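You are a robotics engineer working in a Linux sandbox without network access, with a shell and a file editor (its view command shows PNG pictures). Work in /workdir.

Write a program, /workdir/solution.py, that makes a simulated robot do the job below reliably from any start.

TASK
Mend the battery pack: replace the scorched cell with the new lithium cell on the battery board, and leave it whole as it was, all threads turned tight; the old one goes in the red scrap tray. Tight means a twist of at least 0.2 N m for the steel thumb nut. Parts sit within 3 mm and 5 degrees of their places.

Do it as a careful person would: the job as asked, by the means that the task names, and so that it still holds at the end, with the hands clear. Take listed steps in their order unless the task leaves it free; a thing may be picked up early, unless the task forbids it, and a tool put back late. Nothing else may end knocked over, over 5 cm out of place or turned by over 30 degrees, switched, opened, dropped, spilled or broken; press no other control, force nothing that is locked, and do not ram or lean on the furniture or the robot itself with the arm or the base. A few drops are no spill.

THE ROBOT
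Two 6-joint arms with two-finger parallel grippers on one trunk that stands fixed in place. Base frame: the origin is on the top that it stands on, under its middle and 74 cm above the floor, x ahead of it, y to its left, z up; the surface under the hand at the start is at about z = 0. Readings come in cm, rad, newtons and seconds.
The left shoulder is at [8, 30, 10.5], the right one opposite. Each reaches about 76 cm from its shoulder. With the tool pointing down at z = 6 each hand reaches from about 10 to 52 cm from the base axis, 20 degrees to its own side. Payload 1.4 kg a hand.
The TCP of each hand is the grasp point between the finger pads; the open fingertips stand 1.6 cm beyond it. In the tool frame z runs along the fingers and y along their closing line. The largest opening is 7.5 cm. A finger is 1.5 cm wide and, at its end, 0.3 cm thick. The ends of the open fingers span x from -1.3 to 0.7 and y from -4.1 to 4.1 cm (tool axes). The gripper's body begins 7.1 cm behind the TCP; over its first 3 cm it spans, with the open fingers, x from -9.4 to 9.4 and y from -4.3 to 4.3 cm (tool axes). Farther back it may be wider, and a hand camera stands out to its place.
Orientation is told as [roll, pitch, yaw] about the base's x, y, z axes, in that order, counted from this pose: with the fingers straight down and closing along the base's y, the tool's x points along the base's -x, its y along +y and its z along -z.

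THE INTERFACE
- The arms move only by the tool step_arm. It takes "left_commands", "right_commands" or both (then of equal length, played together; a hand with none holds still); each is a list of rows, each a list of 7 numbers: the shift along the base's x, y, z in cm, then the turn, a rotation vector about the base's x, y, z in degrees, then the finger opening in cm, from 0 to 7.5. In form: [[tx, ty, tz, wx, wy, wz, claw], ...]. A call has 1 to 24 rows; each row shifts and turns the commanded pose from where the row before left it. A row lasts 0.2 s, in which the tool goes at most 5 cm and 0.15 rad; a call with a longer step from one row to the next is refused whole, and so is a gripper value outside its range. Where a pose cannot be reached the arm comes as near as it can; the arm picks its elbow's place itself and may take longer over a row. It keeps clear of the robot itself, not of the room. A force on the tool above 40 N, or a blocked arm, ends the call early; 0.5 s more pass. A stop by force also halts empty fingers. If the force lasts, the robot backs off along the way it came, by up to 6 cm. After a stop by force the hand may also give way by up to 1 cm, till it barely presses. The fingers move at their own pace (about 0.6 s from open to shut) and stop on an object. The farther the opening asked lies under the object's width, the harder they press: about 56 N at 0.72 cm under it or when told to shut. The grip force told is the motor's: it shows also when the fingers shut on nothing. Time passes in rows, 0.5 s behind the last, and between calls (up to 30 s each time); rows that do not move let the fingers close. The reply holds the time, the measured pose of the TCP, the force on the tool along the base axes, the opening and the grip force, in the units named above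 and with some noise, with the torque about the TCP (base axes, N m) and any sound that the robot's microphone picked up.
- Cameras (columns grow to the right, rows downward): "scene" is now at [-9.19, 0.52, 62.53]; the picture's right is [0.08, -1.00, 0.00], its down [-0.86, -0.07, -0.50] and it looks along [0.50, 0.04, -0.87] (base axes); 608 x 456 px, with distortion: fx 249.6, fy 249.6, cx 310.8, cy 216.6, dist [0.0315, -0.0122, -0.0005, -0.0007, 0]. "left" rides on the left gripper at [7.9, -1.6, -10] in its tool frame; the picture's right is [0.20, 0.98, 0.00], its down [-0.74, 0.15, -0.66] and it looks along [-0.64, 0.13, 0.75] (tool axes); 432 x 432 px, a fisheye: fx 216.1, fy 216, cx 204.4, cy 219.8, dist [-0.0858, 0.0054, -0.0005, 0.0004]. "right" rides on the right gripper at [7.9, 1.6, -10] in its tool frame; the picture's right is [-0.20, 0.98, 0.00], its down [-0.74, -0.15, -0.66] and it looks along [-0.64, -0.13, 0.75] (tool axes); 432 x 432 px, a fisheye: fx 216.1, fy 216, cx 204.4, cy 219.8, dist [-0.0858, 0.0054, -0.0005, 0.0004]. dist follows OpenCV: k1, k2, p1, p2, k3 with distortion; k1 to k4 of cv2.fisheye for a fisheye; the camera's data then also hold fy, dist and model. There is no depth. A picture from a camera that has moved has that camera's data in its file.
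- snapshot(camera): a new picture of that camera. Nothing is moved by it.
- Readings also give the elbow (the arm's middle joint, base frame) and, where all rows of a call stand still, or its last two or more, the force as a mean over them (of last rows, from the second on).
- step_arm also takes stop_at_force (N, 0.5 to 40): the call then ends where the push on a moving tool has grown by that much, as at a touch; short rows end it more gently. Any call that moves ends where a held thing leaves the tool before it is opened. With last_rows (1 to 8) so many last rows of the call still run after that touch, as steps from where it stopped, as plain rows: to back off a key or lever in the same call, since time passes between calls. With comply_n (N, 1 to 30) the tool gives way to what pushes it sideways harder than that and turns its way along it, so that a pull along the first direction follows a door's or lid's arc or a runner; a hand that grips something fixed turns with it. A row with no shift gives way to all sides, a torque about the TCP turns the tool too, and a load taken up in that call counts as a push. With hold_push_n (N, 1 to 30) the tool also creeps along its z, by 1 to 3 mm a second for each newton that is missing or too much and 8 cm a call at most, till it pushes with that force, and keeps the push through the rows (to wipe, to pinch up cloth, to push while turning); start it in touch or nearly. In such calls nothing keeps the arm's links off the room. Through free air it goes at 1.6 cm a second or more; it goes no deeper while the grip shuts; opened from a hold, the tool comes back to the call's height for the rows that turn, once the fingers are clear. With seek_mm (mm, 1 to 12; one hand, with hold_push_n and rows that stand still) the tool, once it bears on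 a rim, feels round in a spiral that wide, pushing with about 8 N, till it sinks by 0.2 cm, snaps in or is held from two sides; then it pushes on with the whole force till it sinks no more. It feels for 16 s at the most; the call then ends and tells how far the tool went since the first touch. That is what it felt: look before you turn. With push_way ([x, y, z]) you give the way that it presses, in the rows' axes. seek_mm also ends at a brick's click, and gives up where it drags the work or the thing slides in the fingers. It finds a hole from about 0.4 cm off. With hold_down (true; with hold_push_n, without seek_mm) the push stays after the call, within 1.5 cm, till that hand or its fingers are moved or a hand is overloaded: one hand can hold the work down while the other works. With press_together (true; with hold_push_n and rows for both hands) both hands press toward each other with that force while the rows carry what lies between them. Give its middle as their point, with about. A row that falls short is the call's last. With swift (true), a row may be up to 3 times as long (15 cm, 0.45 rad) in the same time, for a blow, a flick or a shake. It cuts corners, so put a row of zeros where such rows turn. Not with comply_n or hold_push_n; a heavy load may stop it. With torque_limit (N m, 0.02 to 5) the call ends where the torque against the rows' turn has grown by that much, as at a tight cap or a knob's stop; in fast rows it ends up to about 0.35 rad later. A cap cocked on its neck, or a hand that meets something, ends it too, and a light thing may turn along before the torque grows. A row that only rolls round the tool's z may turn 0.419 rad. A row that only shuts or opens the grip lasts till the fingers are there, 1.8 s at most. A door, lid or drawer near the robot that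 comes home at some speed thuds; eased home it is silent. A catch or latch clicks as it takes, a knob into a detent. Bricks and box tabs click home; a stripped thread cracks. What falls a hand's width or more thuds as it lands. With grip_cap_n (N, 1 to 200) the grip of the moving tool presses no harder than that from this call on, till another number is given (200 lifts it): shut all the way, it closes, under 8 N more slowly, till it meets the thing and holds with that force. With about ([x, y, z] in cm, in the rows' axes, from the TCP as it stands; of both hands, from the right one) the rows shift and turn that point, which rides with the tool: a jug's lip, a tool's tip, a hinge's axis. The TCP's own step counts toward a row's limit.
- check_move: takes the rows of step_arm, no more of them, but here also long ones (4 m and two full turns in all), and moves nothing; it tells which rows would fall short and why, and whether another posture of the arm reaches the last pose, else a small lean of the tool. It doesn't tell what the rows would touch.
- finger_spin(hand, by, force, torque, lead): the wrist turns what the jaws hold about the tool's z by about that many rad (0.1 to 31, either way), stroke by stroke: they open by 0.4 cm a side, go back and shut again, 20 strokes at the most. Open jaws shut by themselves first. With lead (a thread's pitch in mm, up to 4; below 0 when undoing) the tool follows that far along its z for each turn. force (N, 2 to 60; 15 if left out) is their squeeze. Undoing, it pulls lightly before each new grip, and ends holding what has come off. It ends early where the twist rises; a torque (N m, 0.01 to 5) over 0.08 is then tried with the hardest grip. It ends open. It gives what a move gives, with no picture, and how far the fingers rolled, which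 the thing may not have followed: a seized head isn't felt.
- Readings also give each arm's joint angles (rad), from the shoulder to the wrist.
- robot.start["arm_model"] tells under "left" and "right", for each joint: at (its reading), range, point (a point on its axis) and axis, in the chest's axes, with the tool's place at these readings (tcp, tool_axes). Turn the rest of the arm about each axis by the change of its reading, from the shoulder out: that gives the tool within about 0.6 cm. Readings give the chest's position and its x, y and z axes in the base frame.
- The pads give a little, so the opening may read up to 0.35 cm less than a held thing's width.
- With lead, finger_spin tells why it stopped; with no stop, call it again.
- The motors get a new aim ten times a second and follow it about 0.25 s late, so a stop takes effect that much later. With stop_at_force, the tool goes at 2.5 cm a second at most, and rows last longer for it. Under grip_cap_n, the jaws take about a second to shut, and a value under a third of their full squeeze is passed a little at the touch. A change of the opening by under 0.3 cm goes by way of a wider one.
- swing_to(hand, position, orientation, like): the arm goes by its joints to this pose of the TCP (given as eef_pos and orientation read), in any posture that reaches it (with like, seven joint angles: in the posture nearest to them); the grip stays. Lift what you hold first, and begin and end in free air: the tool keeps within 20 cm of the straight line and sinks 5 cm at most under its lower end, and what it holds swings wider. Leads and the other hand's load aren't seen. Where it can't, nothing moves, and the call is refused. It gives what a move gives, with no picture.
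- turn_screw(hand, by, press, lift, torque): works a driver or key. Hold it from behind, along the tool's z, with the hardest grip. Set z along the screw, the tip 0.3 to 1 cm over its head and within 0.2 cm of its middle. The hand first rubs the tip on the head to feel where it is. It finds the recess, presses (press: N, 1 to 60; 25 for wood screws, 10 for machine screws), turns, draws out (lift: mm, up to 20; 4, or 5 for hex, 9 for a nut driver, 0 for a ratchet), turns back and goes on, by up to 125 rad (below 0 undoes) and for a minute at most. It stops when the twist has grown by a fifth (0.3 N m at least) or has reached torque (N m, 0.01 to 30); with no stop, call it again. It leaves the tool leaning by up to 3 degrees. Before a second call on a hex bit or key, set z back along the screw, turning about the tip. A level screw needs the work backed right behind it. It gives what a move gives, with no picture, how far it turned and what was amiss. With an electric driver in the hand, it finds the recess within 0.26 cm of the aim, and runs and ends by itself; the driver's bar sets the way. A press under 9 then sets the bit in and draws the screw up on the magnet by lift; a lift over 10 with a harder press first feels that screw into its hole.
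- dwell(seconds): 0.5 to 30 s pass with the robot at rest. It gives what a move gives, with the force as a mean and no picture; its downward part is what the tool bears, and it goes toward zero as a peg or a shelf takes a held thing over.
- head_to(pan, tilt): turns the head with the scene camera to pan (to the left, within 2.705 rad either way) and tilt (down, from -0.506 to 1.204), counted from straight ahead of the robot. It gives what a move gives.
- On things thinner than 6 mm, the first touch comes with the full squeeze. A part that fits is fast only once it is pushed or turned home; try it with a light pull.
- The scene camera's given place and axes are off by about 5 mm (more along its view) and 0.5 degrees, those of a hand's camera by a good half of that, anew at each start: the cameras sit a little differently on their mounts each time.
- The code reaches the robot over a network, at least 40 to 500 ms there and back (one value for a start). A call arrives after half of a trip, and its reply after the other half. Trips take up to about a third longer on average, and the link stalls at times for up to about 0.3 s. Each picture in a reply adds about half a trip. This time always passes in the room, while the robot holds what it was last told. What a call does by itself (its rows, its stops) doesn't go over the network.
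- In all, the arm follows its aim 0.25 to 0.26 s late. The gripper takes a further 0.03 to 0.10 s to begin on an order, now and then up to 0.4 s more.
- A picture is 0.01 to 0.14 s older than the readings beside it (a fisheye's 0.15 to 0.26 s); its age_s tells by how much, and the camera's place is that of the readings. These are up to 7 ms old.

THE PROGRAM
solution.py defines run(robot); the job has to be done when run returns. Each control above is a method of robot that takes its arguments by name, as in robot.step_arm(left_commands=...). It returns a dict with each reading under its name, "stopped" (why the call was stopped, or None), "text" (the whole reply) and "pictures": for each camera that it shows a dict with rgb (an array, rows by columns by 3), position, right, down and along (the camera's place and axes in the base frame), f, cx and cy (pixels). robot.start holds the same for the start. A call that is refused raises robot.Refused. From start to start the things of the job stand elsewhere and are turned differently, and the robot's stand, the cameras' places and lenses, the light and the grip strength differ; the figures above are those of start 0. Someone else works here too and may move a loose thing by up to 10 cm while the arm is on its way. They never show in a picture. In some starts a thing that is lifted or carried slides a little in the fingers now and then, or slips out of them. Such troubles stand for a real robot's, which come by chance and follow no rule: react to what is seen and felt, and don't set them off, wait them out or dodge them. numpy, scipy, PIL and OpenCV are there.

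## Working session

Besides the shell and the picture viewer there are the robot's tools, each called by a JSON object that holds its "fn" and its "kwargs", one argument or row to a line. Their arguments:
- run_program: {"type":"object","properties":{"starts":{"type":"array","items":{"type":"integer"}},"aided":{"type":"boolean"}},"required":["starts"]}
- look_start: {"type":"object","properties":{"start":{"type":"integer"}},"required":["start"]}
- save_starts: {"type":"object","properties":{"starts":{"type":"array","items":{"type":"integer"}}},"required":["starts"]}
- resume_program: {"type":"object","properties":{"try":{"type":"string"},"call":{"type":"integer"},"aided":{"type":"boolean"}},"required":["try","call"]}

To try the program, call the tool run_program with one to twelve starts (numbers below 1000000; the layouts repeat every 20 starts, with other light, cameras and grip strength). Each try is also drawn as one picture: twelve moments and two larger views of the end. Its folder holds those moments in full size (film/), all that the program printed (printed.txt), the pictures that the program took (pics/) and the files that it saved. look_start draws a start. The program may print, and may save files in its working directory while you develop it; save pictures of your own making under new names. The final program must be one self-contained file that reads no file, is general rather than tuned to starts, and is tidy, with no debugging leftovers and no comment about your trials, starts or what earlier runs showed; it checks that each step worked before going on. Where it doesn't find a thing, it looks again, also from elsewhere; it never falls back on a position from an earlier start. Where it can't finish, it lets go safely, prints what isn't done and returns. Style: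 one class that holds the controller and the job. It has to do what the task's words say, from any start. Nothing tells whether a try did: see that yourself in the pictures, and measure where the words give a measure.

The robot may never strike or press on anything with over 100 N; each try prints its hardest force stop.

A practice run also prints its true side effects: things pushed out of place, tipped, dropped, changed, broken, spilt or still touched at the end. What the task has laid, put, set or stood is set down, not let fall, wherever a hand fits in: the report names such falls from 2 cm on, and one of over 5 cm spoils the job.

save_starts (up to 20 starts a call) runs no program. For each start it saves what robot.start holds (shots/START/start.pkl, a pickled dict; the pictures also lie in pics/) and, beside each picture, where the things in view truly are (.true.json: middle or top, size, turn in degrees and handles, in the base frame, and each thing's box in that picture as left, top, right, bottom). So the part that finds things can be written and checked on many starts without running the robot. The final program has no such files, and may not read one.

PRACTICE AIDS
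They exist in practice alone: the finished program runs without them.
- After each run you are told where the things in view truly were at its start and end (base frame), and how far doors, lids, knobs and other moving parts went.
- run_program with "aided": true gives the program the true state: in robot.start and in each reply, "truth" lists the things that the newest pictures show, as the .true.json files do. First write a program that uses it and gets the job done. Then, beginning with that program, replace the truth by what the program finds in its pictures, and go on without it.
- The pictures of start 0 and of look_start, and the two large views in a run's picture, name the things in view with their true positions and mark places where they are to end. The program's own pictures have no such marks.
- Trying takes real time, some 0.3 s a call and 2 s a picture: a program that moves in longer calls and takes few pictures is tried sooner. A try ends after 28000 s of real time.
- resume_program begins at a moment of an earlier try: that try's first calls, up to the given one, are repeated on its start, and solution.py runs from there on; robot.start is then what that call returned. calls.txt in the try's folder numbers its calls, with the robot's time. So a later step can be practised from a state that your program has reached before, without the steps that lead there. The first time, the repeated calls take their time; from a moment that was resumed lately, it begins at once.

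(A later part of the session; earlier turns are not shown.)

```bash
cd /workdir; sed -n 325,362p dev/sol.py; echo ......; sed -n 618,1010p dev/sol.py
```

```text
def squared(kind, T, tool):
    """The pose of a loose thing at T once the fingers have shut on it."""
    axis, closing = T[:3, 2 if kind.round else 0], tool[:3, 1]
    want = axis - axis @ closing * closing if kind.round else axis @ closing * closing
    T = nudge([0, 0, 0, *np.cross(axis, unit(want))], apply(tool, PAD)) @ T
    return shift(*-apply(inv(tool), T[:3, 3])[1] * closing) @ T


def faced(poses, eye):
    """Poses of a round thing, turned about its z till its x points toward eye."""
    poses, axis = poses.copy(), poses[..., :3, 2]
    side = unit(np.cross(axis, eye - poses[..., :3, 3]))
    poses[..., :3, 0], poses[..., :3, 1] = np.cross(side, axis), side
    return poses


def yaw_of(T):
    """The turn of a pose's y axis about the upright."""
    return np.arctan2(-T[0, 1], T[1, 1])


def lean_of(T):
    return np.arctan2(-T[2, 0], -T[2, 2])


def wrapped(angle):
    return (angle + np.pi) % (2 * np.pi) - np.pi


class PackMender:
    """Sees, moves and mends. A step that does not work out raises RuntimeError."""

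    def __init__(self, robot):
        self.robot = robot
        self.board = None
        self.hands = [self.make_hand(name, side) for name, side in (('left', 1), ('right', -1))]
        self.pack = self.pack_place = np.eye(4)
        self.things = []
......
        chest = pose(np.array(start['chest axes']).T, start['chest position'])
        hand = Record(name=name, side=side, zero=np.array(model['at'])[JOINTS], limits=np.array(model['range'])[JOINTS],
                      points=apply(chest, model['point'])[JOINTS],
                      axes=unit(np.array(model['axis'])[JOINTS] @ chest[:3, :3].T),
                      tool=chest @ pose(turn(rotvec(np.array(model['tool_axes']).T)), model['tcp']),
                      errors=np.zeros(9), sights=[], sag=np.zeros(6), play=PLAY.copy(), load=None, grip=None,
                      first_grip=None, claw=7.5, away=False)
        hand.q = hand.aim = hand.zero.copy()
        hand.command = self.read_pose(start, name)
        hand.mount = inv(camera_pose(start['pictures'][name])) @ hand.command
        return hand

    def read_pose(self, reply, name):
        R = Rotation.from_euler('xyz', reply[name + '_orientation']).as_matrix()
        return pose(R @ TOOL_DOWN, reply[name + '_eef_pos'])

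    def chain(self, hand, q):
        """The tool's pose in the base frame at these joint angles, and its Jacobian."""
        T, axes, points = np.eye(4), [], []
        for axis, point, angle in zip(hand.axes, hand.points, q - hand.zero):
            axes.append(T[:3, :3] @ axis)
            points.append(apply(T, point))
            R = turn(axis * angle)
            T = T @ pose(R, point - R @ point)
        T = T @ hand.tool
        return T, np.hstack([np.cross(axes, T[:3, 3] - points), axes]).T

    def model(self, hand, q, exact=True):
        """The tool's true pose in the board frame at these joint readings, and its Jacobian."""
        T, J = self.chain(hand, q + hand.errors[:6])
        to_board = inv(self.board)
        T = shift(*hand.errors[6:]) @ to_board @ T
        if exact and hand.sights:
            age = np.arange(len(hand.sights))[::-1]
            far = (((hand.sight_q - q) * [1, 1, 1, 1, 1, .4]) ** 2).sum(1)
            weight = 1 / (far + .004 * (1 + np.minimum(age, 8))) ** 2
            T = moved(T, weight @ hand.rests / (weight.sum() + 1 / .2 ** 2))
        return T, np.kron(np.eye(2), to_board[:3, :3]) @ J

    def where(self, hand):
        return self.model(hand, hand.q)[0]

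    def learn(self, hand, true):
        """Fits the joints' offsets and the arm's place to all sights; the rest belongs to the last one."""
        hand.sights.append((hand.q.copy(), true))
        weight = 1 / np.array([.15] * 3 + [.008] * 3)
        prior = 1 / np.array([.035] * 6 + [1., 1., .3])
        for _ in range(2):
            A, b = [np.diag(prior)], [-prior * hand.errors]
            for q, seen in hand.sights:
                T, J = self.model(hand, q, exact=False)
                A.append(np.hstack([J, np.eye(6)[:, :3]]) * weight[:, None])
                b.append(gap(seen, T) * weight)
            hand.errors = hand.errors + np.linalg.lstsq(np.vstack(A), np.concatenate(b), rcond=None)[0]
        hand.sight_q = np.array([q for q, _ in hand.sights])
        hand.rests = np.array([gap(seen, self.model(hand, q, exact=False)[0]) for q, seen in hand.sights])
        self.carry(hand)

    def offset(self, hand, p):
        """The level way from the arm's upright axis to p."""
        return (p - apply(inv(self.board), hand.points[0]))[..., :2]

    def bearing(self, hand, p):
        return np.arctan2(*self.offset(hand, p)[::-1])

    def reaches(self, hand, goal):
        q = self.solve(hand, goal)
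        off = gap(goal, self.model(hand, q)[0])
        return norm(off[:3]) < .1 and norm(off[3:]) < .02 and abs(hand.limits.T - q).min() > .06

    def passes(self, hand, goal):
        """Whether the arm gets down to the goal, and a little nearer to its base, without meeting the robot."""
        inward = shift(*-unit(self.offset(hand, goal[:3, 3])), -.3)
        path = [self.solve(hand, T) for T in (self.raised(hand, goal), goal, inward @ goal)]
        poses = [hand.command] + [self.chain(hand, q)[0] for q in [(hand.q + path[0]) / 2, *path]]
        steps = [gap(b, a) for a, b in zip(poses, poses[1:])]
        rows = [[*step[:3].tolist(), *np.degrees(step[3:]).tolist(), hand.claw] for step in steps]
        verdict = self.robot.check_move(**{hand.name + '_commands': rows})['text']
        return "robot's body" not in verdict and 'other arm' not in verdict

    def solve(self, hand, goal, q=None, wrist=False):
        """Joint readings that bring the tool to the goal's place, and as near to its turn as they can."""
        low, high = hand.limits[:, 0] + .03, hand.limits[:, 1] - .03
        if q is None:
            bearing, q = self.bearing(hand, goal[:3, 3]), hand.zero.copy()
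            q[0] = (bearing + yaw_of(self.board)) * np.sign(hand.axes[0, 2])
            q[5] = wrapped(yaw_of(goal) - bearing) * np.sign(hand.axes[5, 2])
        q = np.clip(q, low, high)
        weight = np.array([1., 1., not wrist, 2., 2., 2.])
        for _ in range(40):
            T, J = self.model(hand, q)
            A, e = J * weight[:, None], gap(goal, T) * weight
            loose = np.array([True, not wrist, not wrist, True, True, True])
            for _ in range(3):
                step = np.zeros(6)
                step[loose] = np.linalg.solve(A[:, loose].T @ A[:, loose] + .02 * np.eye(loose.sum()),
                                              A[:, loose].T @ e)
                stuck = ((q >= high) & (step > 0)) | ((q <= low) & (step < 0))
                if not stuck.any():
                    break
                loose &= ~stuck
            q = np.clip(q + step * min(1, .4 / (abs(step).max() + 1e-9)), low, high)
            if abs(step).max() < 1e-4:
                break
        return q

    def take(self, reply):
        """Keeps the readings of a reply."""
        for hand in self.hands:
            if hand.name + '_eef_pos' in reply:
                hand.q = self.joints_for(hand, self.read_pose(reply, hand.name),
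                                         np.array(reply[hand.name + '_joint angles'])[JOINTS])
                hand.width = reply[hand.name + '_gripper_width']
                hand.squeeze = reply[hand.name + '_grip_force']
                hand.force = np.array(reply[hand.name + '_contact_force'])
                hand.moment = np.array(reply[hand.name + '_moment'])
        return reply

    def joints_for(self, hand, T, q):
        """The joint readings near q at which the tool's pose reads T."""
        for _ in range(3):
            now, J = self.chain(hand, q)
            q = q + np.linalg.lstsq(J, gap(T, now), rcond=1e-4)[0]
        return q

    def play(self, hand, aims, claw=None, **options):
        """Sends the motors through these joint aims, one row each. Returns whether nothing stopped them."""
        if claw is not None:
            hand.claw = claw
        low, high = hand.limits[:, 0] + .005, hand.limits[:, 1] - .005
        poses = [hand.command] + [self.chain(hand, np.clip(q, low, high))[0] for q in aims]
        rows = []
        for a, b in zip(poses, poses[1:]):
            step = gap(b, a)
            n = int(max(norm(step[:3]) / 4.5, norm(step[3:]) / .148)) + 1
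            rows += [[*(step[:3] / n).tolist(), *np.degrees(step[3:] / n).tolist(), hand.claw]] * n
        hand.command, hand.aim, done = poses[-1], aims[-1], True
        for first in range(0, len(rows), 24):
            reply = self.take(self.robot.step_arm(**{hand.name + '_commands': rows[first:first + 24]}, **options))
            if reply['stopped'] or 'out of reach' in reply['text']:
                self.take(self.robot.dwell(seconds=.6))
                hand.aim, hand.sag, done = hand.q.copy(), np.zeros(6), False
                hand.aim[5] -= self.chain(hand, hand.q)[1][3:, 5] @ hand.moment / STIFFNESS[5]
                hand.command = self.chain(hand, hand.aim)[0]
                break
        thing = hand.load
        if thing is not None and hand.width < 2 * thing.kind.half[0] - .5:
            hand.load, thing.T = None, None
            raise RuntimeError(f'the {thing.name} slipped out of the fingers')
        return done

    def rest(self, hand, claw=None, rows=1, **options):
        """Lets the joints stay where they are, free of strain, while the fingers move."""
        self.play(hand, [hand.q + hand.sag] * rows, claw, **options)

    def preload(self, hand, q, push):
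        """How far the aims must lie off the joints for the tool to bear down with push newtons."""
        lead = -push * self.chain(hand, q)[1][2] / 100 / STIFFNESS
        return lead + np.sign(lead) * hand.play * [0, 1, 1, 0, 0, 0]

    def follow(self, hand, path, claw=None, still=2, push=None, **options):
        """Follows a path of joint angles, each aim ahead by the lag that friction will cause.

        In free air (no push) it learns that lag; else it bears down with push newtons."""
        aims, before, way = [], hand.q, np.zeros(6)
        for q in path:
            now = np.sign(q - before) * (abs(q - before) * LEVER > .04)
            way, before = np.where(now == 0, way, now), np.where(now == 0, before, q)
            aims.append(q + hand.sag + way * hand.play + self.preload(hand, q, push or 0))
        done = self.play(hand, aims + aims[-1:] * still, claw, **options)
        if done and still and push is None and norm(hand.force) < 7:
            miss = np.clip(path[-1] - hand.q, -.016, .016)
            hand.sag = np.clip(hand.sag + .45 * miss, -.08, .08)
            hand.play = np.clip(hand.play + .12 * way * miss, .5 * PLAY, 1.8 * PLAY)
        return done

    def path(self, hand, goal, pace, start):
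        """Joint angles along the straight line to the goal, pace cm apart."""
        end = self.solve(hand, goal)
        a, b = self.model(hand, start)[0], self.model(hand, end)[0]
        step = gap(b, a)
        n = int(max(norm(step[:3]) / pace, norm(step[3:]) / .12, abs(end - start).max() / .15)) + 1
        path = []
        for s in np.arange(1, n) / n:
            q = start + s * (end - start)
            path.append(self.solve(hand, pose(self.model(hand, q)[0], a[:3, 3] + s * step[:3]), q))
        return path + [end]

    def move(self, hand, *goals, pace=3., claw=None, still=2, push=None):
        """Moves along straight lines through the goals."""
        path = []
        for goal in goals:
            path += self.path(hand, goal, pace, path[-1] if path else hand.q)
        off = gap(goals[-1], self.model(hand, path[-1])[0])
        if norm(off[:3]) > 1. or norm(off[3:]) > .6:
            raise RuntimeError(f'a pose is out of reach for the {hand.name} arm')
        if not self.follow(hand, path, claw, still, push):
            raise RuntimeError(f'the {hand.name} arm was stopped on its way')

    def press(self, hand, force):
        """Bears down or, below zero, pulls upward. Tells how far the hand rose."""
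        before = self.where(hand)
        self.follow(hand, [hand.q], still=3, push=force)
        return self.where(hand)[2, 3] - before[2, 3]

    def trim(self, hand, point, goal, within=.045, tries=8, yaw=None):
        """Brings a point of the tool to the goal with shoulder and wrist alone; returns what is left."""
        lead = np.zeros(6)
        for n in range(tries + 1):
            T, J = self.model(hand, hand.q)
            arm = T[:3, :3] @ point
            J = np.vstack([J[:3] + np.cross(J[3:].T, arm).T, J[5]])
            off = np.r_[goal - T[:3, 3] - arm, 0 if yaw is None else wrapped(yaw - yaw_of(T))]
            used = np.array([True, True, abs(off[2]) > 3 * within, yaw is not None])
            want, joints = np.zeros(6), np.array([3, 4, 1, 5])[used]
            want[joints] = np.linalg.solve(J[used][:, joints], off[used])
            want *= abs(want) * LEVER > within
            if n == tries or not want.any() or norm(hand.force) > 8:
                return off
            way, before = np.sign(want), hand.q
            lead = want + way * np.maximum(.8 * hand.play, way * lead)
            self.play(hand, [before + hand.sag + lead] * 2)
            lead -= hand.q - before

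    # ---------------------------------------------------------------- finding things

    def columns(self, points, *but):
        """For each solid, taken as a column on the mat, how far the points lie beside it, and its top."""
        for frame, box in self.solids(*but):
            heights = apply(frame, lattice(*zip(*box)))[:, 2]
            local = apply(inv(frame), points * [1, 1, 0] + [0, 0, heights.mean()])
            level = abs(frame[2, :3]) < .7
            yield norm(np.maximum(0, np.maximum(box[0] - local, local - box[1])) * level, axis=-1), heights.max()

    def room(self, points, *but):
        """For each point the distance to the nearest thing."""
        return np.min([np.hypot(beside, np.maximum(0, points[..., 2] - top))
                       for beside, top in self.columns(points, *but)], 0)

    def floor(self, places, thing):
        """The height on which a thing would rest at each place; nan where another thing is in its way."""
        away = [thing, *[hand.load for hand in self.hands], *[self.old] * (thing is self.tray)]
        on_mat = ((places > MAT[0]) & (places < MAT[1]))[:, :2].all(1)
        floor = np.max([MAT_TOP * on_mat] + [top * (beside < .3) for beside, top in self.columns(places, *away)], 0)
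        for other in self.nuts:
            if thing.kind is NUT and other.T is not None and all(other is not one for one in away):
                floor[norm((places - other.T[:3, 3])[:, :2], axis=1) < 1.8] = np.nan
        return floor

    def rests(self, thing):
        """The ways in which a thing can rest on a level floor."""
        return [np.eye(4)] * thing.kind.round + [spin(yaw) @ tilted(tilt) for tilt, yaws in thing.kind.rests
                                                 for yaw in yaws]

    def leanings(self, thing):
        """The ways in which a long thing can rest with one end on something higher."""
        long = 2 if thing.kind is CELL else 1
        return [pose(turn(slope * np.cross(T[:3, long], [0, 0, 1]))) @ T for T in self.rests(thing)
                if abs(T[2, long]) < .1 and (thing.kind.round or abs(T[2, 2]) > .9) for slope in thing.kind.slopes]

    def likeness(self, view, thing, poses, strict=False):
        """How much the picture looks like the thing at each of these like poses; if strict, hidden parts are left out."""
        score, eye, rest = np.ones(len(poses)), inv(view.T)[:3, 3], poses[0]
        if thing.kind is CELL:
            poses = faced(poses, eye)
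        for marks, colour in marks_of(thing, rest, eye):
            hopeful = score > .15
            points = spread_over(poses[hopeful], marks)
            pixels = project(view.pic, apply(view.T, points))
            seen = sample(view.free, pixels) * (not strict or self.in_sight(points, eye, thing))
            enough = len(marks) * (.33 if thing.kind is BAR else .7)
            score[hopeful] *= (sample(view.maps[colour], pixels) * seen).sum(1) / seen.sum(1).clip(enough)
        hopeful = score > .15
        if thing.kind is NUT and lies(NUT, rest):
            around = poses[hopeful, None, :3, 3] + arc(2., .3, ANY, 12)[:, :3]
            score[hopeful] *= .9 * sample(view.maps[BLUE], project(view.pic, apply(view.T, around))).mean(1) ** 2
        elif thing.kind is NUT:
            score[hopeful] *= self.disc_likeness(view, poses[hopeful])
        return score * (score > .15)

    def agreement(self, views, thing, poses):
        return np.prod([self.likeness(view, thing, poses, True) for view in views], 0) ** (1 / len(views))

    def disc_likeness(self, view, poses):
        """How clearly a level nut stands out all round, and shows its dark hole, at each of these poses."""
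        def tones(points):
            return sample(view.rgb, project(view.pic, points @ np.swapaxes(T[:, :3, :3], 1, 2) + T[:, None, :3, 3]))

        T, up, angles = view.T @ poses, np.array([0, 0, 1.]), ALL_YAWS[::2, None]
        sight = unit(inv(T)[:, None, :3, 3])
        side = unit(np.cross(sight, [0, .01, 1]))
        ways = np.cos(angles) * side + np.sin(angles) * np.cross(sight, side)
        rim, face = NUT.half[0] * unit(ways * [1, 1, 0]), NUT.half[2] * up * np.sign(sight)
        inside = tones(.65 * rim + up * (NUT.waist + DISC / 2 * np.clip(2 * sight, -1, 1)))
        around = tones(rim + .45 * ways + up * (NUT.waist + DISC / 2 * np.sign(ways)))
        ring, hole = (tones(face + arc(radius, 0, ANY, 6)[:, :3]).mean(1) for radius in (.6, .1))
        uneven = 6 + norm(inside - inside.mean(1, keepdims=True), axis=2).mean(1)
        step, pit = np.sort(norm(around - inside, axis=2)).T[1:7], (ring - hole).sum(1).clip(0)
        return (step / (step + uneven)).mean(0) * (.5 + .7 * pit / (pit + uneven))

    def fit_thing(self, views, thing, T, spread, reaches, colour=None):
        """Fits a thing's pose, starting from T; the spread counts along the board's axes."""
        def outline(eye):
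            return self.thing_outline(thing, T, eye, colour)

        fit = self.align(views, [outline] * len(views), lambda x: [view.T @ nudge(x, T[:3, 3]) @ T for view in views],
                         spread, reaches)
        fit.T = inv(views[0].T) @ fit.T
        return fit

    def clearness(self, view, thing, T):
        """Counts the edges that a thing at T has in the picture, less those that it should have and has not."""
        def step(way, side):
            return norm(sum(sample(view.rgb, at + .7 * way + s * side) - sample(view.rgb, at - .7 * way + s * side)
                            for s in (-1, 0, 1)), axis=1) / 3

        rows = carried(view.T @ T, self.thing_outline(thing, T, inv(view.T @ T)[:3, 3]))
        at = project(view.pic, rows[:, :3])
        along = unit(project(view.pic, rows[:, :3] + .02 * rows[:, 3:6]) - at)
        across = along[:, ::-1] * [1, -1]
        edge, grain = step(across, along), step(along, across / 2)
        return (edge / (edge + grain + 4) - .38) @ (sample(view.free, at) > .9)

    def places(self, thing, near=None, within=0., but=()):
        """Points on the floor where a loose thing may be: on and around the mat, or within some cm of a point."""
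        places = lattice(*[np.arange(low - 8, high + 8, thing.kind.step) for low, high in np.array(MAT).T[:2]], [0])
        if within:
            places = places[norm(places[:, :2] - near[:2], axis=1) < within]
        for p in but:
            places = places[norm(places[:, :2] - p[:2], axis=1) > 2]
        places[:, 2] = self.floor(places, thing)
        return places[places[:, 2] <= (MAT_TOP if thing.kind is TRAY else CLEAR)]

    def guesses(self, views, thing, places, rests, alike=.8):
        """The likeliest poses of a loose thing, each with its likeness; near ones with axes this alike count as one."""
        poses, scores, guesses = [], [], []
        for rest in rests if len(places) else ():
            some = np.tile(rest, (len(places), 1, 1))
            some[:, :3, 3] = places + [0, 0, height(thing.kind, rest)]
            rough = sum(self.likeness(view, thing, some) for view in views)
            some = some[np.argsort(-rough)[:min(150, np.count_nonzero(rough))]]
            if len(some):
                poses += list(some)
                scores += list(self.agreement(views, thing, some))
        poses, scores = np.array(poses), np.array(scores)
        while len(guesses) < 10 and (scores > .25).any():
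            T = poses[scores.argmax()]
            guesses.append((scores.max(), T))
            scores[(norm(poses[:, :3, 3] - T[:3, 3], axis=1) < 2) & (poses[:, :3, 2] @ T[:3, 2] > alike)] = 0
        return guesses

    def match(self, view, thing, T):
        """The best fit of a resting thing near T."""
        size = view.pic['f'] / norm(apply(view.T, T[:3, 3]))
        fits = [self.fit_thing([view], thing, T, [.5, .5, 0, 0, 0, .15], [*np.ceil(size * np.array(reaches)), 1.5])
                for reaches in ((.6, .3), (.25, .25))]
        for fit in fits:
            fit.merit = .25 + self.clearness(view, thing, fit.T) / 25 if thing.kind is NUT else fit.share
        return max(fits, key=lambda fit: fit.merit * (fit.good >= 15))

    def tilted_guesses(self, views, thing, T):
        """Guesses from fits near T to several views at once, in which height and tilt are free."""
        colour, tilts = (DARK, (0, np.pi)) if thing.kind is BAR else (thing.colour, (0,))
        T = self.fit_thing(views, thing, T, [1, 1, 1, .3, .3, .15], (14, 11, 8, 5), colour).T
        poses = [self.fit_thing(views, thing, T @ tilted(tilt), [.5] * 3 + [.15] * 3, (5, 4, 3, 2)).T for tilt in tilts]
        return [(self.agreement(views, thing, T[None])[0] - .1, T) for T in poses]

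    def find(self, views, thing, guesses, least):
        """The best of the guessed poses of a thing whose edges fit the views with this merit at the least, or None."""
        best, most = None, 2 * least
        for score, T in guesses:
            fits = [self.match(view, thing, T) for view in views]
            fit, merit = max(fits, key=lambda fit: fit.merit), score + np.mean([fit.merit for fit in fits])
            if fit.good >= 15 and fit.merit > least and merit > most:
                best, most = fit.T, merit
        if best is None or thing.kind.round:
            return best
        return best @ spin(np.pi * (best[:3, 1] @ (self.pack if thing.T is None else thing.T)[:3, 1] < 0))

    def spot(self, view, thing, least=.575, but=()):
        """The pose of a loose thing anywhere in one view, or None."""
        guesses = self.guesses([view], thing, self.places(thing, but=but), self.rests(thing),
                               -2 if thing.kind is NUT else .8)
        return self.find([view], thing, guesses, least)

    def scene_view(self):
        pic = self.robot.snapshot(camera='scene')['pictures']['scene']
        view = self.make_view(pic, inv(camera_pose(pic)) @ self.board)
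        view.T = self.locate(view, view.T, [1, 1, 1, .015, .015, .02], (5, 3, 2, 1.5), (0, 0, 0)).T
        return view

    def find_pack(self):
        """Looks whether the pack has been moved, and where to."""
```

```bash
cd /workdir; sed -n 1010,1400p dev/sol.py
```

```text
        """Looks whether the pack has been moved, and where to."""
        self.make_way(None)
        view, steps = self.scene_view(), np.arange(-12, 12.1, .75)
        packs = np.array([shift(x, y) @ self.pack @ spin(yaw) for x, y, yaw in lattice(steps, steps, steps[::2] / 15)])
        best = packs[self.blue_score(view, view.T @ packs, box_outline(PLATE, None, -BLUE, .8)).argmax()]
        fits = [self.align([view], [self.pack_outline], lambda x: [view.T @ T @ nudge(x)], [.5, .5, 0, 0, 0, .05],
                           (3, 2, 1.5)) for T in (self.pack, best)]
        if fits[1].good > 1.3 * fits[0].good or fits[0].share > .5:
            self.pack = inv(view.T) @ max(fits, key=lambda fit: fit.good).T
        for hand in self.hands:
            self.carry(hand)

    def close_views(self, points):
        """Views of some points from the free hands, each from another side; those that show most come first."""
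        p, yaws = points.mean(0), ALL_YAWS
        for share, lean, hand in product((.85, .5), (.35, .1, .55), self.by_distance(p)):
            while hand.load is None:
                poses = [self.raised(hand, tool_pose(p + [0, 0, 7], yaw, lean)) for yaw in yaws]
                poses = [T for T in poses if self.in_sight(points, (T @ inv(hand.mount))[:3, 3]).mean() > share]
                tool = self.choose(hand, poses, 7.5)
                if tool is None:
                    break
                self.travel(hand, tool, claw=7.5)
                yield self.look(hand)
                yaws = yaws[np.cos(yaws - yaw_of(tool)) < .4]

    def glances(self):
        """Views of the board: from the head, then from the hands around the pack and all over the mat."""
        self.make_way(None)
        yield self.scene_view()
        for x, y in ((-4, -4), (4, -4), (4, 5), (-4, 5), (-6, 20), (8, 20), (-6, -20), (8, -20), (3, 33), (3, -33)):
            yield from islice(self.close_views(np.array([[x, y, 3.]])), 1)

    def hints(self, thing):
        """Poses at which a loose thing may be: its last one, then what looks a little like it anywhere."""
        last, thing.T, tried = thing.T, None, []
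        if last is not None:
            yield last
        if thing.kind is CELL and self.old is not None and self.old.seat is None:
            yield self.pack @ thing.place
        for view in self.glances():
            for _ in range(3):
                T = self.spot(view, thing, .35, tried)
                if T is None:
                    break
                tried.append(T[:3, 3])
                yield T

    def examine(self, thing, hint):
        """Looks from close by whether a loose thing is near a pose; returns how it rests there, or None."""
        p, middle = hint[:3, 3], apply(hint, np.linspace(-.8, .8, 7)[:, None] * thing.kind.half * (thing.kind.half > 3))
        views = list(islice(self.close_views(middle), 1 if thing.kind is TRAY else 2))
        if not views:
            return hint if thing.kind is TRAY else None
        guesses = [(.4, hint), *self.guesses(views, thing, self.places(thing, p, 2.5), self.rests(thing))]
        if thing.kind.slopes:
            places = self.places(thing, p, 4.)
            places = np.vstack([places, places[places[:, 2] > MAT_TOP] * [1, 1, 0] + [0, 0, MAT_TOP]])
            for _, T in guesses[:5] + self.guesses(views, thing, places, self.leanings(thing), .97)[:5]:
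                guesses += [guess for guess in self.tilted_guesses(views, thing, T) if guess[0] > .15]
        return self.find(views, thing, guesses, .55)

    def seek(self, thing):
        """Finds a loose thing. The thread may have caught a nut that has dropped onto its stud."""
        for hint in self.hints(thing):
            thing.T = self.examine(thing, hint)
            if thing.T is not None:
                if thing.kind is NUT and norm(gap(thing.T, self.pack @ thing.place)[[0, 1, 3, 4]]) < .6:
                    self.set_turns(thing, THREAD_TURNS)
                return
        raise RuntimeError(f'the {thing.name} is not to be seen')

    def still_there(self, view, thing):
        """Measures a loose thing's pose anew; returns False if it should be in sight and is not."""
        T = view.T @ thing.T
        pixels = project(view.pic, apply(T, self.thing_outline(thing, thing.T, inv(T)[:3, 3])[:, :3]))
        rests = [pose(thing.T)] if thing.kind.round else self.rests(thing)
        guesses = [(.5, thing.T), *self.guesses([view], thing, self.places(thing, thing.T[:3, 3], 1.5), rests)]
        T = self.find([view], thing, guesses, .45)
        if T is None:
            return (sample(view.free, pixels) > .9).sum() < 25
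        thing.T = T
        return True

    def sits(self, view, thing):
        """Whether the picture shows a seated thing's edges where they belong."""
        return self.fit_thing([view], thing, thing.T, [.08] * 3 + [.01] * 3, (3, 2, 1.5), ANY).share > .55

    def shows(self, view, cell, heights, colour):
        """How much of a colour the near side of a cell shows at these heights; nan where it is hidden."""
        eye = inv(view.T)[:3, 3]
        points = apply(faced(cell.T, eye), lattice([CELL.half[0]], [0], heights))
        pixels = project(view.pic, apply(view.T, points))
        seen = self.in_sight(points, eye, cell) & (sample(view.free, pixels) > .9)
        return sample(view.maps[colour], pixels)[seen].mean() if seen.sum() > 1 else np.nan

    def find_scorched(self):
        """Finds the one cell in the pack whose wrapper has lost its green."""
        for view in self.glances():
            green = np.array([self.shows(view, cell, np.linspace(-1.5, 1.5, 7), GREEN) for cell in self.cells])
            if (green < .25).sum() == 1 and (green > .5).sum() == len(green) - 1:
                self.old = self.cells[green.argmin()]
                self.old.name, self.old.colour, self.new.place = 'scorched cell', ANY, self.old.place
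                return
        raise RuntimeError('no single cell looks scorched')

    def check_hold(self, hand, view):
        """Measures where the load lies in the fingers, in case it has slid; returns whether that worked."""
        def grip(x, drop):
            return shift(*-(drop + x[6]) * view.tool[2, :3]) @ nudge(x, TIP - [0, 0, .5]) @ hand.grip

        thing, T = hand.load, view.tool @ hand.grip
        girth = .03 * thing.kind.round    # a round thing looks a little thinner than it is
        drops = np.arange(0, thing.kind.depth, .7)
        trials = [(0, [.02, .03, .02, .005, .003, .005, .03], (2, 1.5)),
                  *[(drop, [.08, .05, .08, .015, .08, .015, .5], (9, 6, 4, 2, 1.5)) for drop in drops]]
        same, *others = (
            self.align([view], [lambda eye: self.thing_outline(thing, T, eye)],
                       lambda x: [hand.mount @ grip(x, drop) @ np.diag([1 + x[7], 1 + x[7], 1, 1])],
                       [*spread, girth], reaches)
            for drop, spread, reaches in trials)
        drop, slid = max(zip(drops, others), key=lambda pair: pair[1].share)
        gain = .23 if thing.kind is NUT else .15
        if slid.share > max(.55, same.share + gain) and slid.good > max(15, same.good + 6):
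            hand.grip = grip(slid.x, drop)
            self.carry(hand)
        return max(same.share, slid.share) > .45

    # ---------------------------------------------------------------- moving things

    def bulk(self, hand):
        """Points on the gripper and its load, in the tool frame."""
        if hand.load is None:
            return hull(hand.claw)
        return np.vstack([hull(hand.width), apply(hand.grip, corners(hand.load.kind, 2.))])

    def raised(self, hand, T):
        """The tool's pose T, lifted till gripper and load clear everything."""
        return shift(z=max(0, CLEAR - apply(T, self.bulk(hand))[:, 2].min())) @ T

    def route(self, hand, goal):
        """Poses from over the hand's place to over the goal. A load stays low, so that it cannot fall far."""
        start = self.where(hand)
        if hand.load is None:
            return [self.raised(hand, start), self.raised(hand, goal)]
        poses = np.array([start] + [self.model(hand, q)[0] for q in self.path(hand, goal, 2.5, hand.q)])
        points, places = spread_over(poses, self.bulk(hand)), poses[:, :3, 3]
        ground = np.max([top * (beside < 2.5) for beside, top in self.columns(points, hand.load)], 0)
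        rises = (ground.clip(MAT_TOP + 1.2) + 1.8 - points[..., 2]).max(1)
        rises[[0, -1]] = rises[[0, -1]].clip(0)
        heights = (places[:, 2] + rises - 1.5 * norm(places[:, None, :2] - places[:, :2], axis=2)).max(1)
        return [pose(T, [*T[:2, 3], z]) for T, z in zip(poses, heights)]

    def travel(self, hand, goal, claw=None):
        """Goes to the goal at a height that clears everything, with the other hand out of the way."""
        self.make_way(hand)
        hand.away = True
        above, *onward = self.route(hand, goal)
        if above[2, 3] > self.where(hand)[2, 3] + .3:
            self.move(hand, above, pace=1.5, still=0)
        self.move(hand, *onward, goal, claw=claw)

    def rise(self, hand):
        self.move(hand, self.route(hand, self.where(hand))[0], pace=1.5)

    def make_way(self, hand):
        for other in self.hands:
            if other is not hand:
                self.go_home(other)

    def go_home(self, hand):
        if hand.away:
            home = self.raised(hand, self.model(hand, hand.zero)[0])
            self.move(hand, *self.route(hand, home))
            hand.away = False

    def by_distance(self, *points):
        return sorted(self.hands, key=lambda hand: max(norm(self.offset(hand, p)) for p in points))

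    def feasible(self, hand, poses, width, *but, room=0.):
        """Those of these poses of the tool that are in reach and leave room around the gripper; the best first."""
        points, options = hull(width), []
        tools = spread_over(np.reshape(poses, (-1, 4, 4)), points)
        for T, free, heights in zip(poses, self.room(tools, *but), tools[..., 2] - MAT_TOP):
            if free.min() >= room and np.minimum(free, heights)[points[:, 2] < -1].min() > .5:
                roll = yaw_of(T) - self.bearing(hand, T[:3, 3])
                options.append((-min(2.5, free.min()) - .4 * np.cos(roll), T))
        for _, T in sorted(options, key=lambda option: option[0]):
            if self.reaches(hand, T) and self.reaches(hand, shift(z=3) @ T):
                yield T

    def choose(self, hand, poses, width, *but, room=0.):
        """The best feasible one of these poses at which the arm keeps off the robot, or None."""
        for T in self.feasible(hand, poses, width, *but, room=room):
            self.make_way(hand)
            if self.passes(hand, T):
                return T
        return None

    def placings(self, kind, grip, T, yaws):
        """The poses of the tool that bring a thing with this grip to T; for a round thing one at each yaw."""
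        tool = T @ inv(grip)
        return [nudge([0, 0, 0, 0, 0, yaw - yaw_of(tool)], T[:3, 3]) @ tool for yaw in yaws] if kind.round else [tool]

    def grasp_at(self, kind, T, yaw, lean):
        """The tool's pose for gripping a thing at T."""
        if toppled(kind, T):
            tool = tool_pose(apply(T, [0, 0, kind.waist]), yaw, lean) @ shift(*-PAD)
        else:
            tool = tool_pose(T[:3, 3] + [0, 0, kind.half[2] - kind.depth], yaw, lean) @ shift(*-TIP)
        lowest = apply(tool, [TIP - [.8, 0, 0], TIP + [.8, 0, 0]])[:, 2].min() - T[2, 3] + height(kind, T)
        least = .5 if T[2, 3] > BAR_TOP else .15    # the fingertips must not catch the bar beneath a nut
        return shift(z=max(0, least - lowest) * kind.round) @ tool

    def yaws(self, thing):
        """The yaws of the tool at which a thing can be gripped."""
        if lies(thing.kind, thing.T):
            return np.arctan2(thing.T[1, 2], thing.T[0, 2]) + np.array([0, np.pi])
        if thing.kind.round and thing.seat is None:
            return ALL_YAWS
        return yaw_of(thing.T if thing.seat is None else self.pack) + ACROSS

    def askew(self, thing, tool):
        """By how much the tool is turned against the nearest yaw at which it grips a thing squarely."""
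        return min(wrapped(yaw_of(tool) - self.yaws(thing)), key=abs)

    def pick(self, hand, thing, grasp):
        """Grips a thing from above and lifts it."""
        kind, width, askew = thing.kind, 2 * thing.kind.half[0], self.askew(thing, grasp)
        over = shift(z=kind.depth + 1.3)
        self.travel(hand, self.raised(hand, over @ grasp), claw=width + 2.4)
        for near in (False, True):
            if near:
                self.move(hand, over @ grasp)
            view = self.look(hand)
            if thing.seat is not None and not (view.shows_pack and self.sits(view, thing)):
                seat, thing.seat = thing.seat, None
                view = self.look(hand)
                if not view.shows_pack:
                    thing.seat = seat
                    raise RuntimeError('the pack is not where it was')
            if thing.seat is None and not self.still_there(view, thing):
                thing.T = None
                raise RuntimeError(f'the {thing.name} is not where it was')
            grasp = self.grasp_at(kind, thing.T, yaw_of(grasp) + askew - self.askew(thing, grasp), lean_of(grasp))
        self.move(hand, grasp, pace=.7, still=3)
        self.trim(hand, TIP, apply(grasp, TIP), .07, 4)
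        if not (self.shut(hand, width, 40) and self.lift(hand, thing)):
            self.rest(hand, width + 2.4)
            if thing.seat is None:
                thing.T = None
            raise RuntimeError(f'the {thing.name} could not be lifted')

    def shut(self, hand, width, force):
        self.rest(hand, 0., 2, grip_cap_n=force)
        return abs(hand.width - width) < .35

    def lift(self, hand, thing):
        """Notes how the thing lies in the fingers and raises it straight up."""
        view = self.look(hand, touching=True)
        if thing.seat is None:
            T = squared(thing.kind, thing.T, view.tool)
            fit = self.fit_thing([view], thing, T, [.3, .3, 0, 0, 0, .05], (6, 3, 2, 1.5))
            thing.T = fit.T if fit.share > .5 else T
        if thing.kind.round and not lies(thing.kind, thing.T):
            thing.T = thing.T @ spin(yaw_of(inv(thing.T) @ view.tool))
        start, seat, on_pack = self.where(hand), thing.seat, thing.seat is not None or thing.T[2, 3] > POST_TOP
        hand.load, thing.seat = thing, None
        hand.grip = hand.first_grip = inv(view.tool) @ thing.T
        self.move(hand, shift(z=2.) @ start, pace=.4, push=0)
        if on_pack and not (self.where(hand)[2, 3] > start[2, 3] + 1.2 and self.look(hand, True).shows_pack):
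            self.move(hand, start, pace=.4, push=0)
            hand.load, thing.seat = None, seat
            return False
        self.rise(hand)
        self.check_hold(hand, self.look(hand))
        return True

    def rightings(self, kind, T):
        """Grasps of a toppled thing at T from which the wrist can turn it up by a right angle."""
        heading = np.arctan2(T[1, 2], T[0, 2])
        ways = zip(heading + np.array([0, np.pi]), RIGHTING_LEANS) if lies(kind, T) else product(ALL_YAWS, RIGHTING_LEANS)
        return [self.grasp_at(kind, T, yaw, lean) for yaw, lean in ways]

    def handy(self, hand, thing, T, yaws=(0,)):
        """Whether the hand could go on with a thing at T, also turned by the yaws: a lying cell must be set up."""
        if thing.kind is not CELL or not lies(CELL, T):
            return True
        grasps = [self.rightings(CELL, nudge([0, 0, 0, 0, 0, yaw], T[:3, 3]) @ T) for yaw in yaws]
        return all(list(self.feasible(hand, some, 4.2, thing)) for some in grasps)

    def free_spot(self, hand, taker):
        """A pose of the hand's load on a free part of the mat, handy for the taker; upright if it can be."""
        thing, kind = hand.load, hand.load.kind
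        self.make_way(hand)
        places = lattice(*[np.arange(low + 3, high - 2, 1.5) for low, high in np.array(MAT).T[:2]], [0])
        stretch = np.max([abs(norm(self.offset(arm, places), axis=1) - 28) - 5 for arm in (hand, taker)], 0).clip(0)
        for angle in kind.tilts if kind.round else np.linspace(0, np.pi, 5):
            options = []
            for way in {angle, -angle}:
                rest = tilted(way) if kind.round else spin(way) @ tilted(np.pi * (hand.grip[2, 2] > 0))
                rest = shift(z=MAT_TOP + height(kind, rest)) @ rest
                if (rest @ inv(hand.grip))[2, 2] > -.4:
                    continue
                turned = [spin(yaw) @ rest for yaw in (ALL_YAWS[::3] if lies(kind, rest) else [0])]
                points = places[:, None] + np.vstack([apply(T, corners(kind, 2.)) for T in turned])
                inside = ((points > np.add(MAT[0], 2)) & (points < np.add(MAT[1], -2)))[..., :2].all((1, 2))
                room = self.room(points, thing).min(1)
                cost = .4 * stretch + .1 * norm(places, axis=1) - np.minimum(room, 4.5)
                options += [(cost[i], shift(*places[i]) @ rest) for i in np.flatnonzero(inside & (room > 1.5))]
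            for _, T in sorted(options, key=lambda option: option[0]):
                tools = self.feasible(hand, self.placings(kind, hand.grip, T, ALL_YAWS), 5., thing, room=1.5)
                for tool in tools:
                    if self.handy(taker, thing, tool @ hand.grip, (-.2, .2)) and self.passes(hand, tool):
                        return tool @ hand.grip
        raise RuntimeError(f'there is no free place for the {thing.name}')

    def set_down(self, hand, T):
        """Sets the load down at pose T, lets go and rises."""
        self.travel(hand, shift(z=2) @ T @ inv(hand.grip))
        self.check_hold(hand, self.look(hand))
        self.move(hand, shift(z=-.35) @ T @ inv(hand.grip), pace=.5, still=3, push=0)
        self.let_go(hand, T)

    def let_go(self, hand, T):
        thing, hand.load = hand.load, None
        self.rest(hand, 2 * thing.kind.half[0] + 2)
        thing.T = T
        self.move(hand, shift(z=3.5) @ self.where(hand), pace=1.)

    def park(self, hand, taker=None):
        thing = hand.load
        self.set_down(hand, self.free_spot(hand, taker or hand))
        if toppled(thing.kind, thing.T) or not self.still_there(self.look(hand), thing):
            self.seek(thing)

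    def empty_hands(self):
        for hand in self.hands:
            if hand.load is not None:
                self.park(hand)

    def tip_over(self, thing):
        """Pushes a nut or bar that stands on its edge over with the shut fingers; right way up, if there is room."""
        top, axis = thing.T[:3, 3] + [0, 0, .55], unit(thing.T[:3, 2] * [1, 1, 0])
        for way, lean, hand in product((-axis, axis), (.2, .5, -.1), self.by_distance(top)):
            push = shift(*3 * way)
            starts = [tool_pose(top - 2.4 * way, yaw, lean) @ shift(*-TIP) for yaw in ALL_YAWS]
            starts = [T for T in starts if self.room(apply(push @ T, hull(0.)), thing).min() > .5]
            start = self.choose(hand, starts, 0., room=.3)
            if start is not None and self.reaches(hand, push @ start):
                self.travel(hand, shift(z=2) @ start, claw=.3)
                self.look(hand)
                self.move(hand, start, pace=.7)
                self.move(hand, push @ start, pace=.4)
                return self.seek(thing)
        raise RuntimeError(f'the {thing.name} stands on its edge, out of reach')

    def hand_over(self, giver):
        """Turns the held bar over by passing it to the other hand, which faces the first; returns that hand."""
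        bar, taker, back = giver.load, self.hands[giver is self.hands[0]], shift(z=-7)
        self.travel(giver, tool_pose(apply(inv(self.board), MEETING), -giver.side * np.pi / 2, np.pi / 2))
        self.carry(giver)
        tips = apply(bar.T, [0, -4.5 * np.sign(bar.T[2, 1]), -.9])
        grasp = tool_pose(tips, -taker.side * np.pi / 2, np.pi / 2) @ shift(*-TIP)
        taker.away = True
        self.move(taker, *self.route(taker, grasp @ back), claw=7.5)
        self.move(taker, grasp, pace=1., still=3)
        if self.shut(taker, 2 * BAR.half[0], 40):
            giver.load, taker.load, taker.grip = None, bar, inv(self.where(taker)) @ bar.T
        empty = giver if giver.load is None else taker
        self.rest(empty, 7.5)
        self.move(empty, self.where(empty) @ back, pace=1.5)
        return taker if empty is giver else giver

    def plan(self, hand, thing, T, yaws):
        """A grasp of the thing with which the hand can bring it to T at one of the yaws (or just lift it), or None."""
        kind, claw, around = thing.kind, 2 * thing.kind.half[0] + 2.4, self.yaws(thing)
        if T is not None and abs(T[2, 2] - thing.T[2, 2]) > .01:
            return None
        leans = kind.leans + SPARE_LEANS * (T is None)
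        groups = [[self.grasp_at(kind, thing.T, yaw + askew, lean) for yaw in around]
                  for askew in ((0, -.4, .4) if T is None and lies(kind, thing.T) else (0,)) for lean in leans]
        if T is None and toppled(kind, thing.T):
            groups.insert(0, self.rightings(kind, thing.T))
        for group in groups if kind.round else [[one] for group in groups for one in group]:
            grasp = self.choose(hand, group, claw, thing)
            if grasp is not None and (T is None or self.choose(
                    hand, self.placings(kind, inv(grasp) @ thing.T, T, yaws), claw, thing) is not None):
                return grasp
        return None
```

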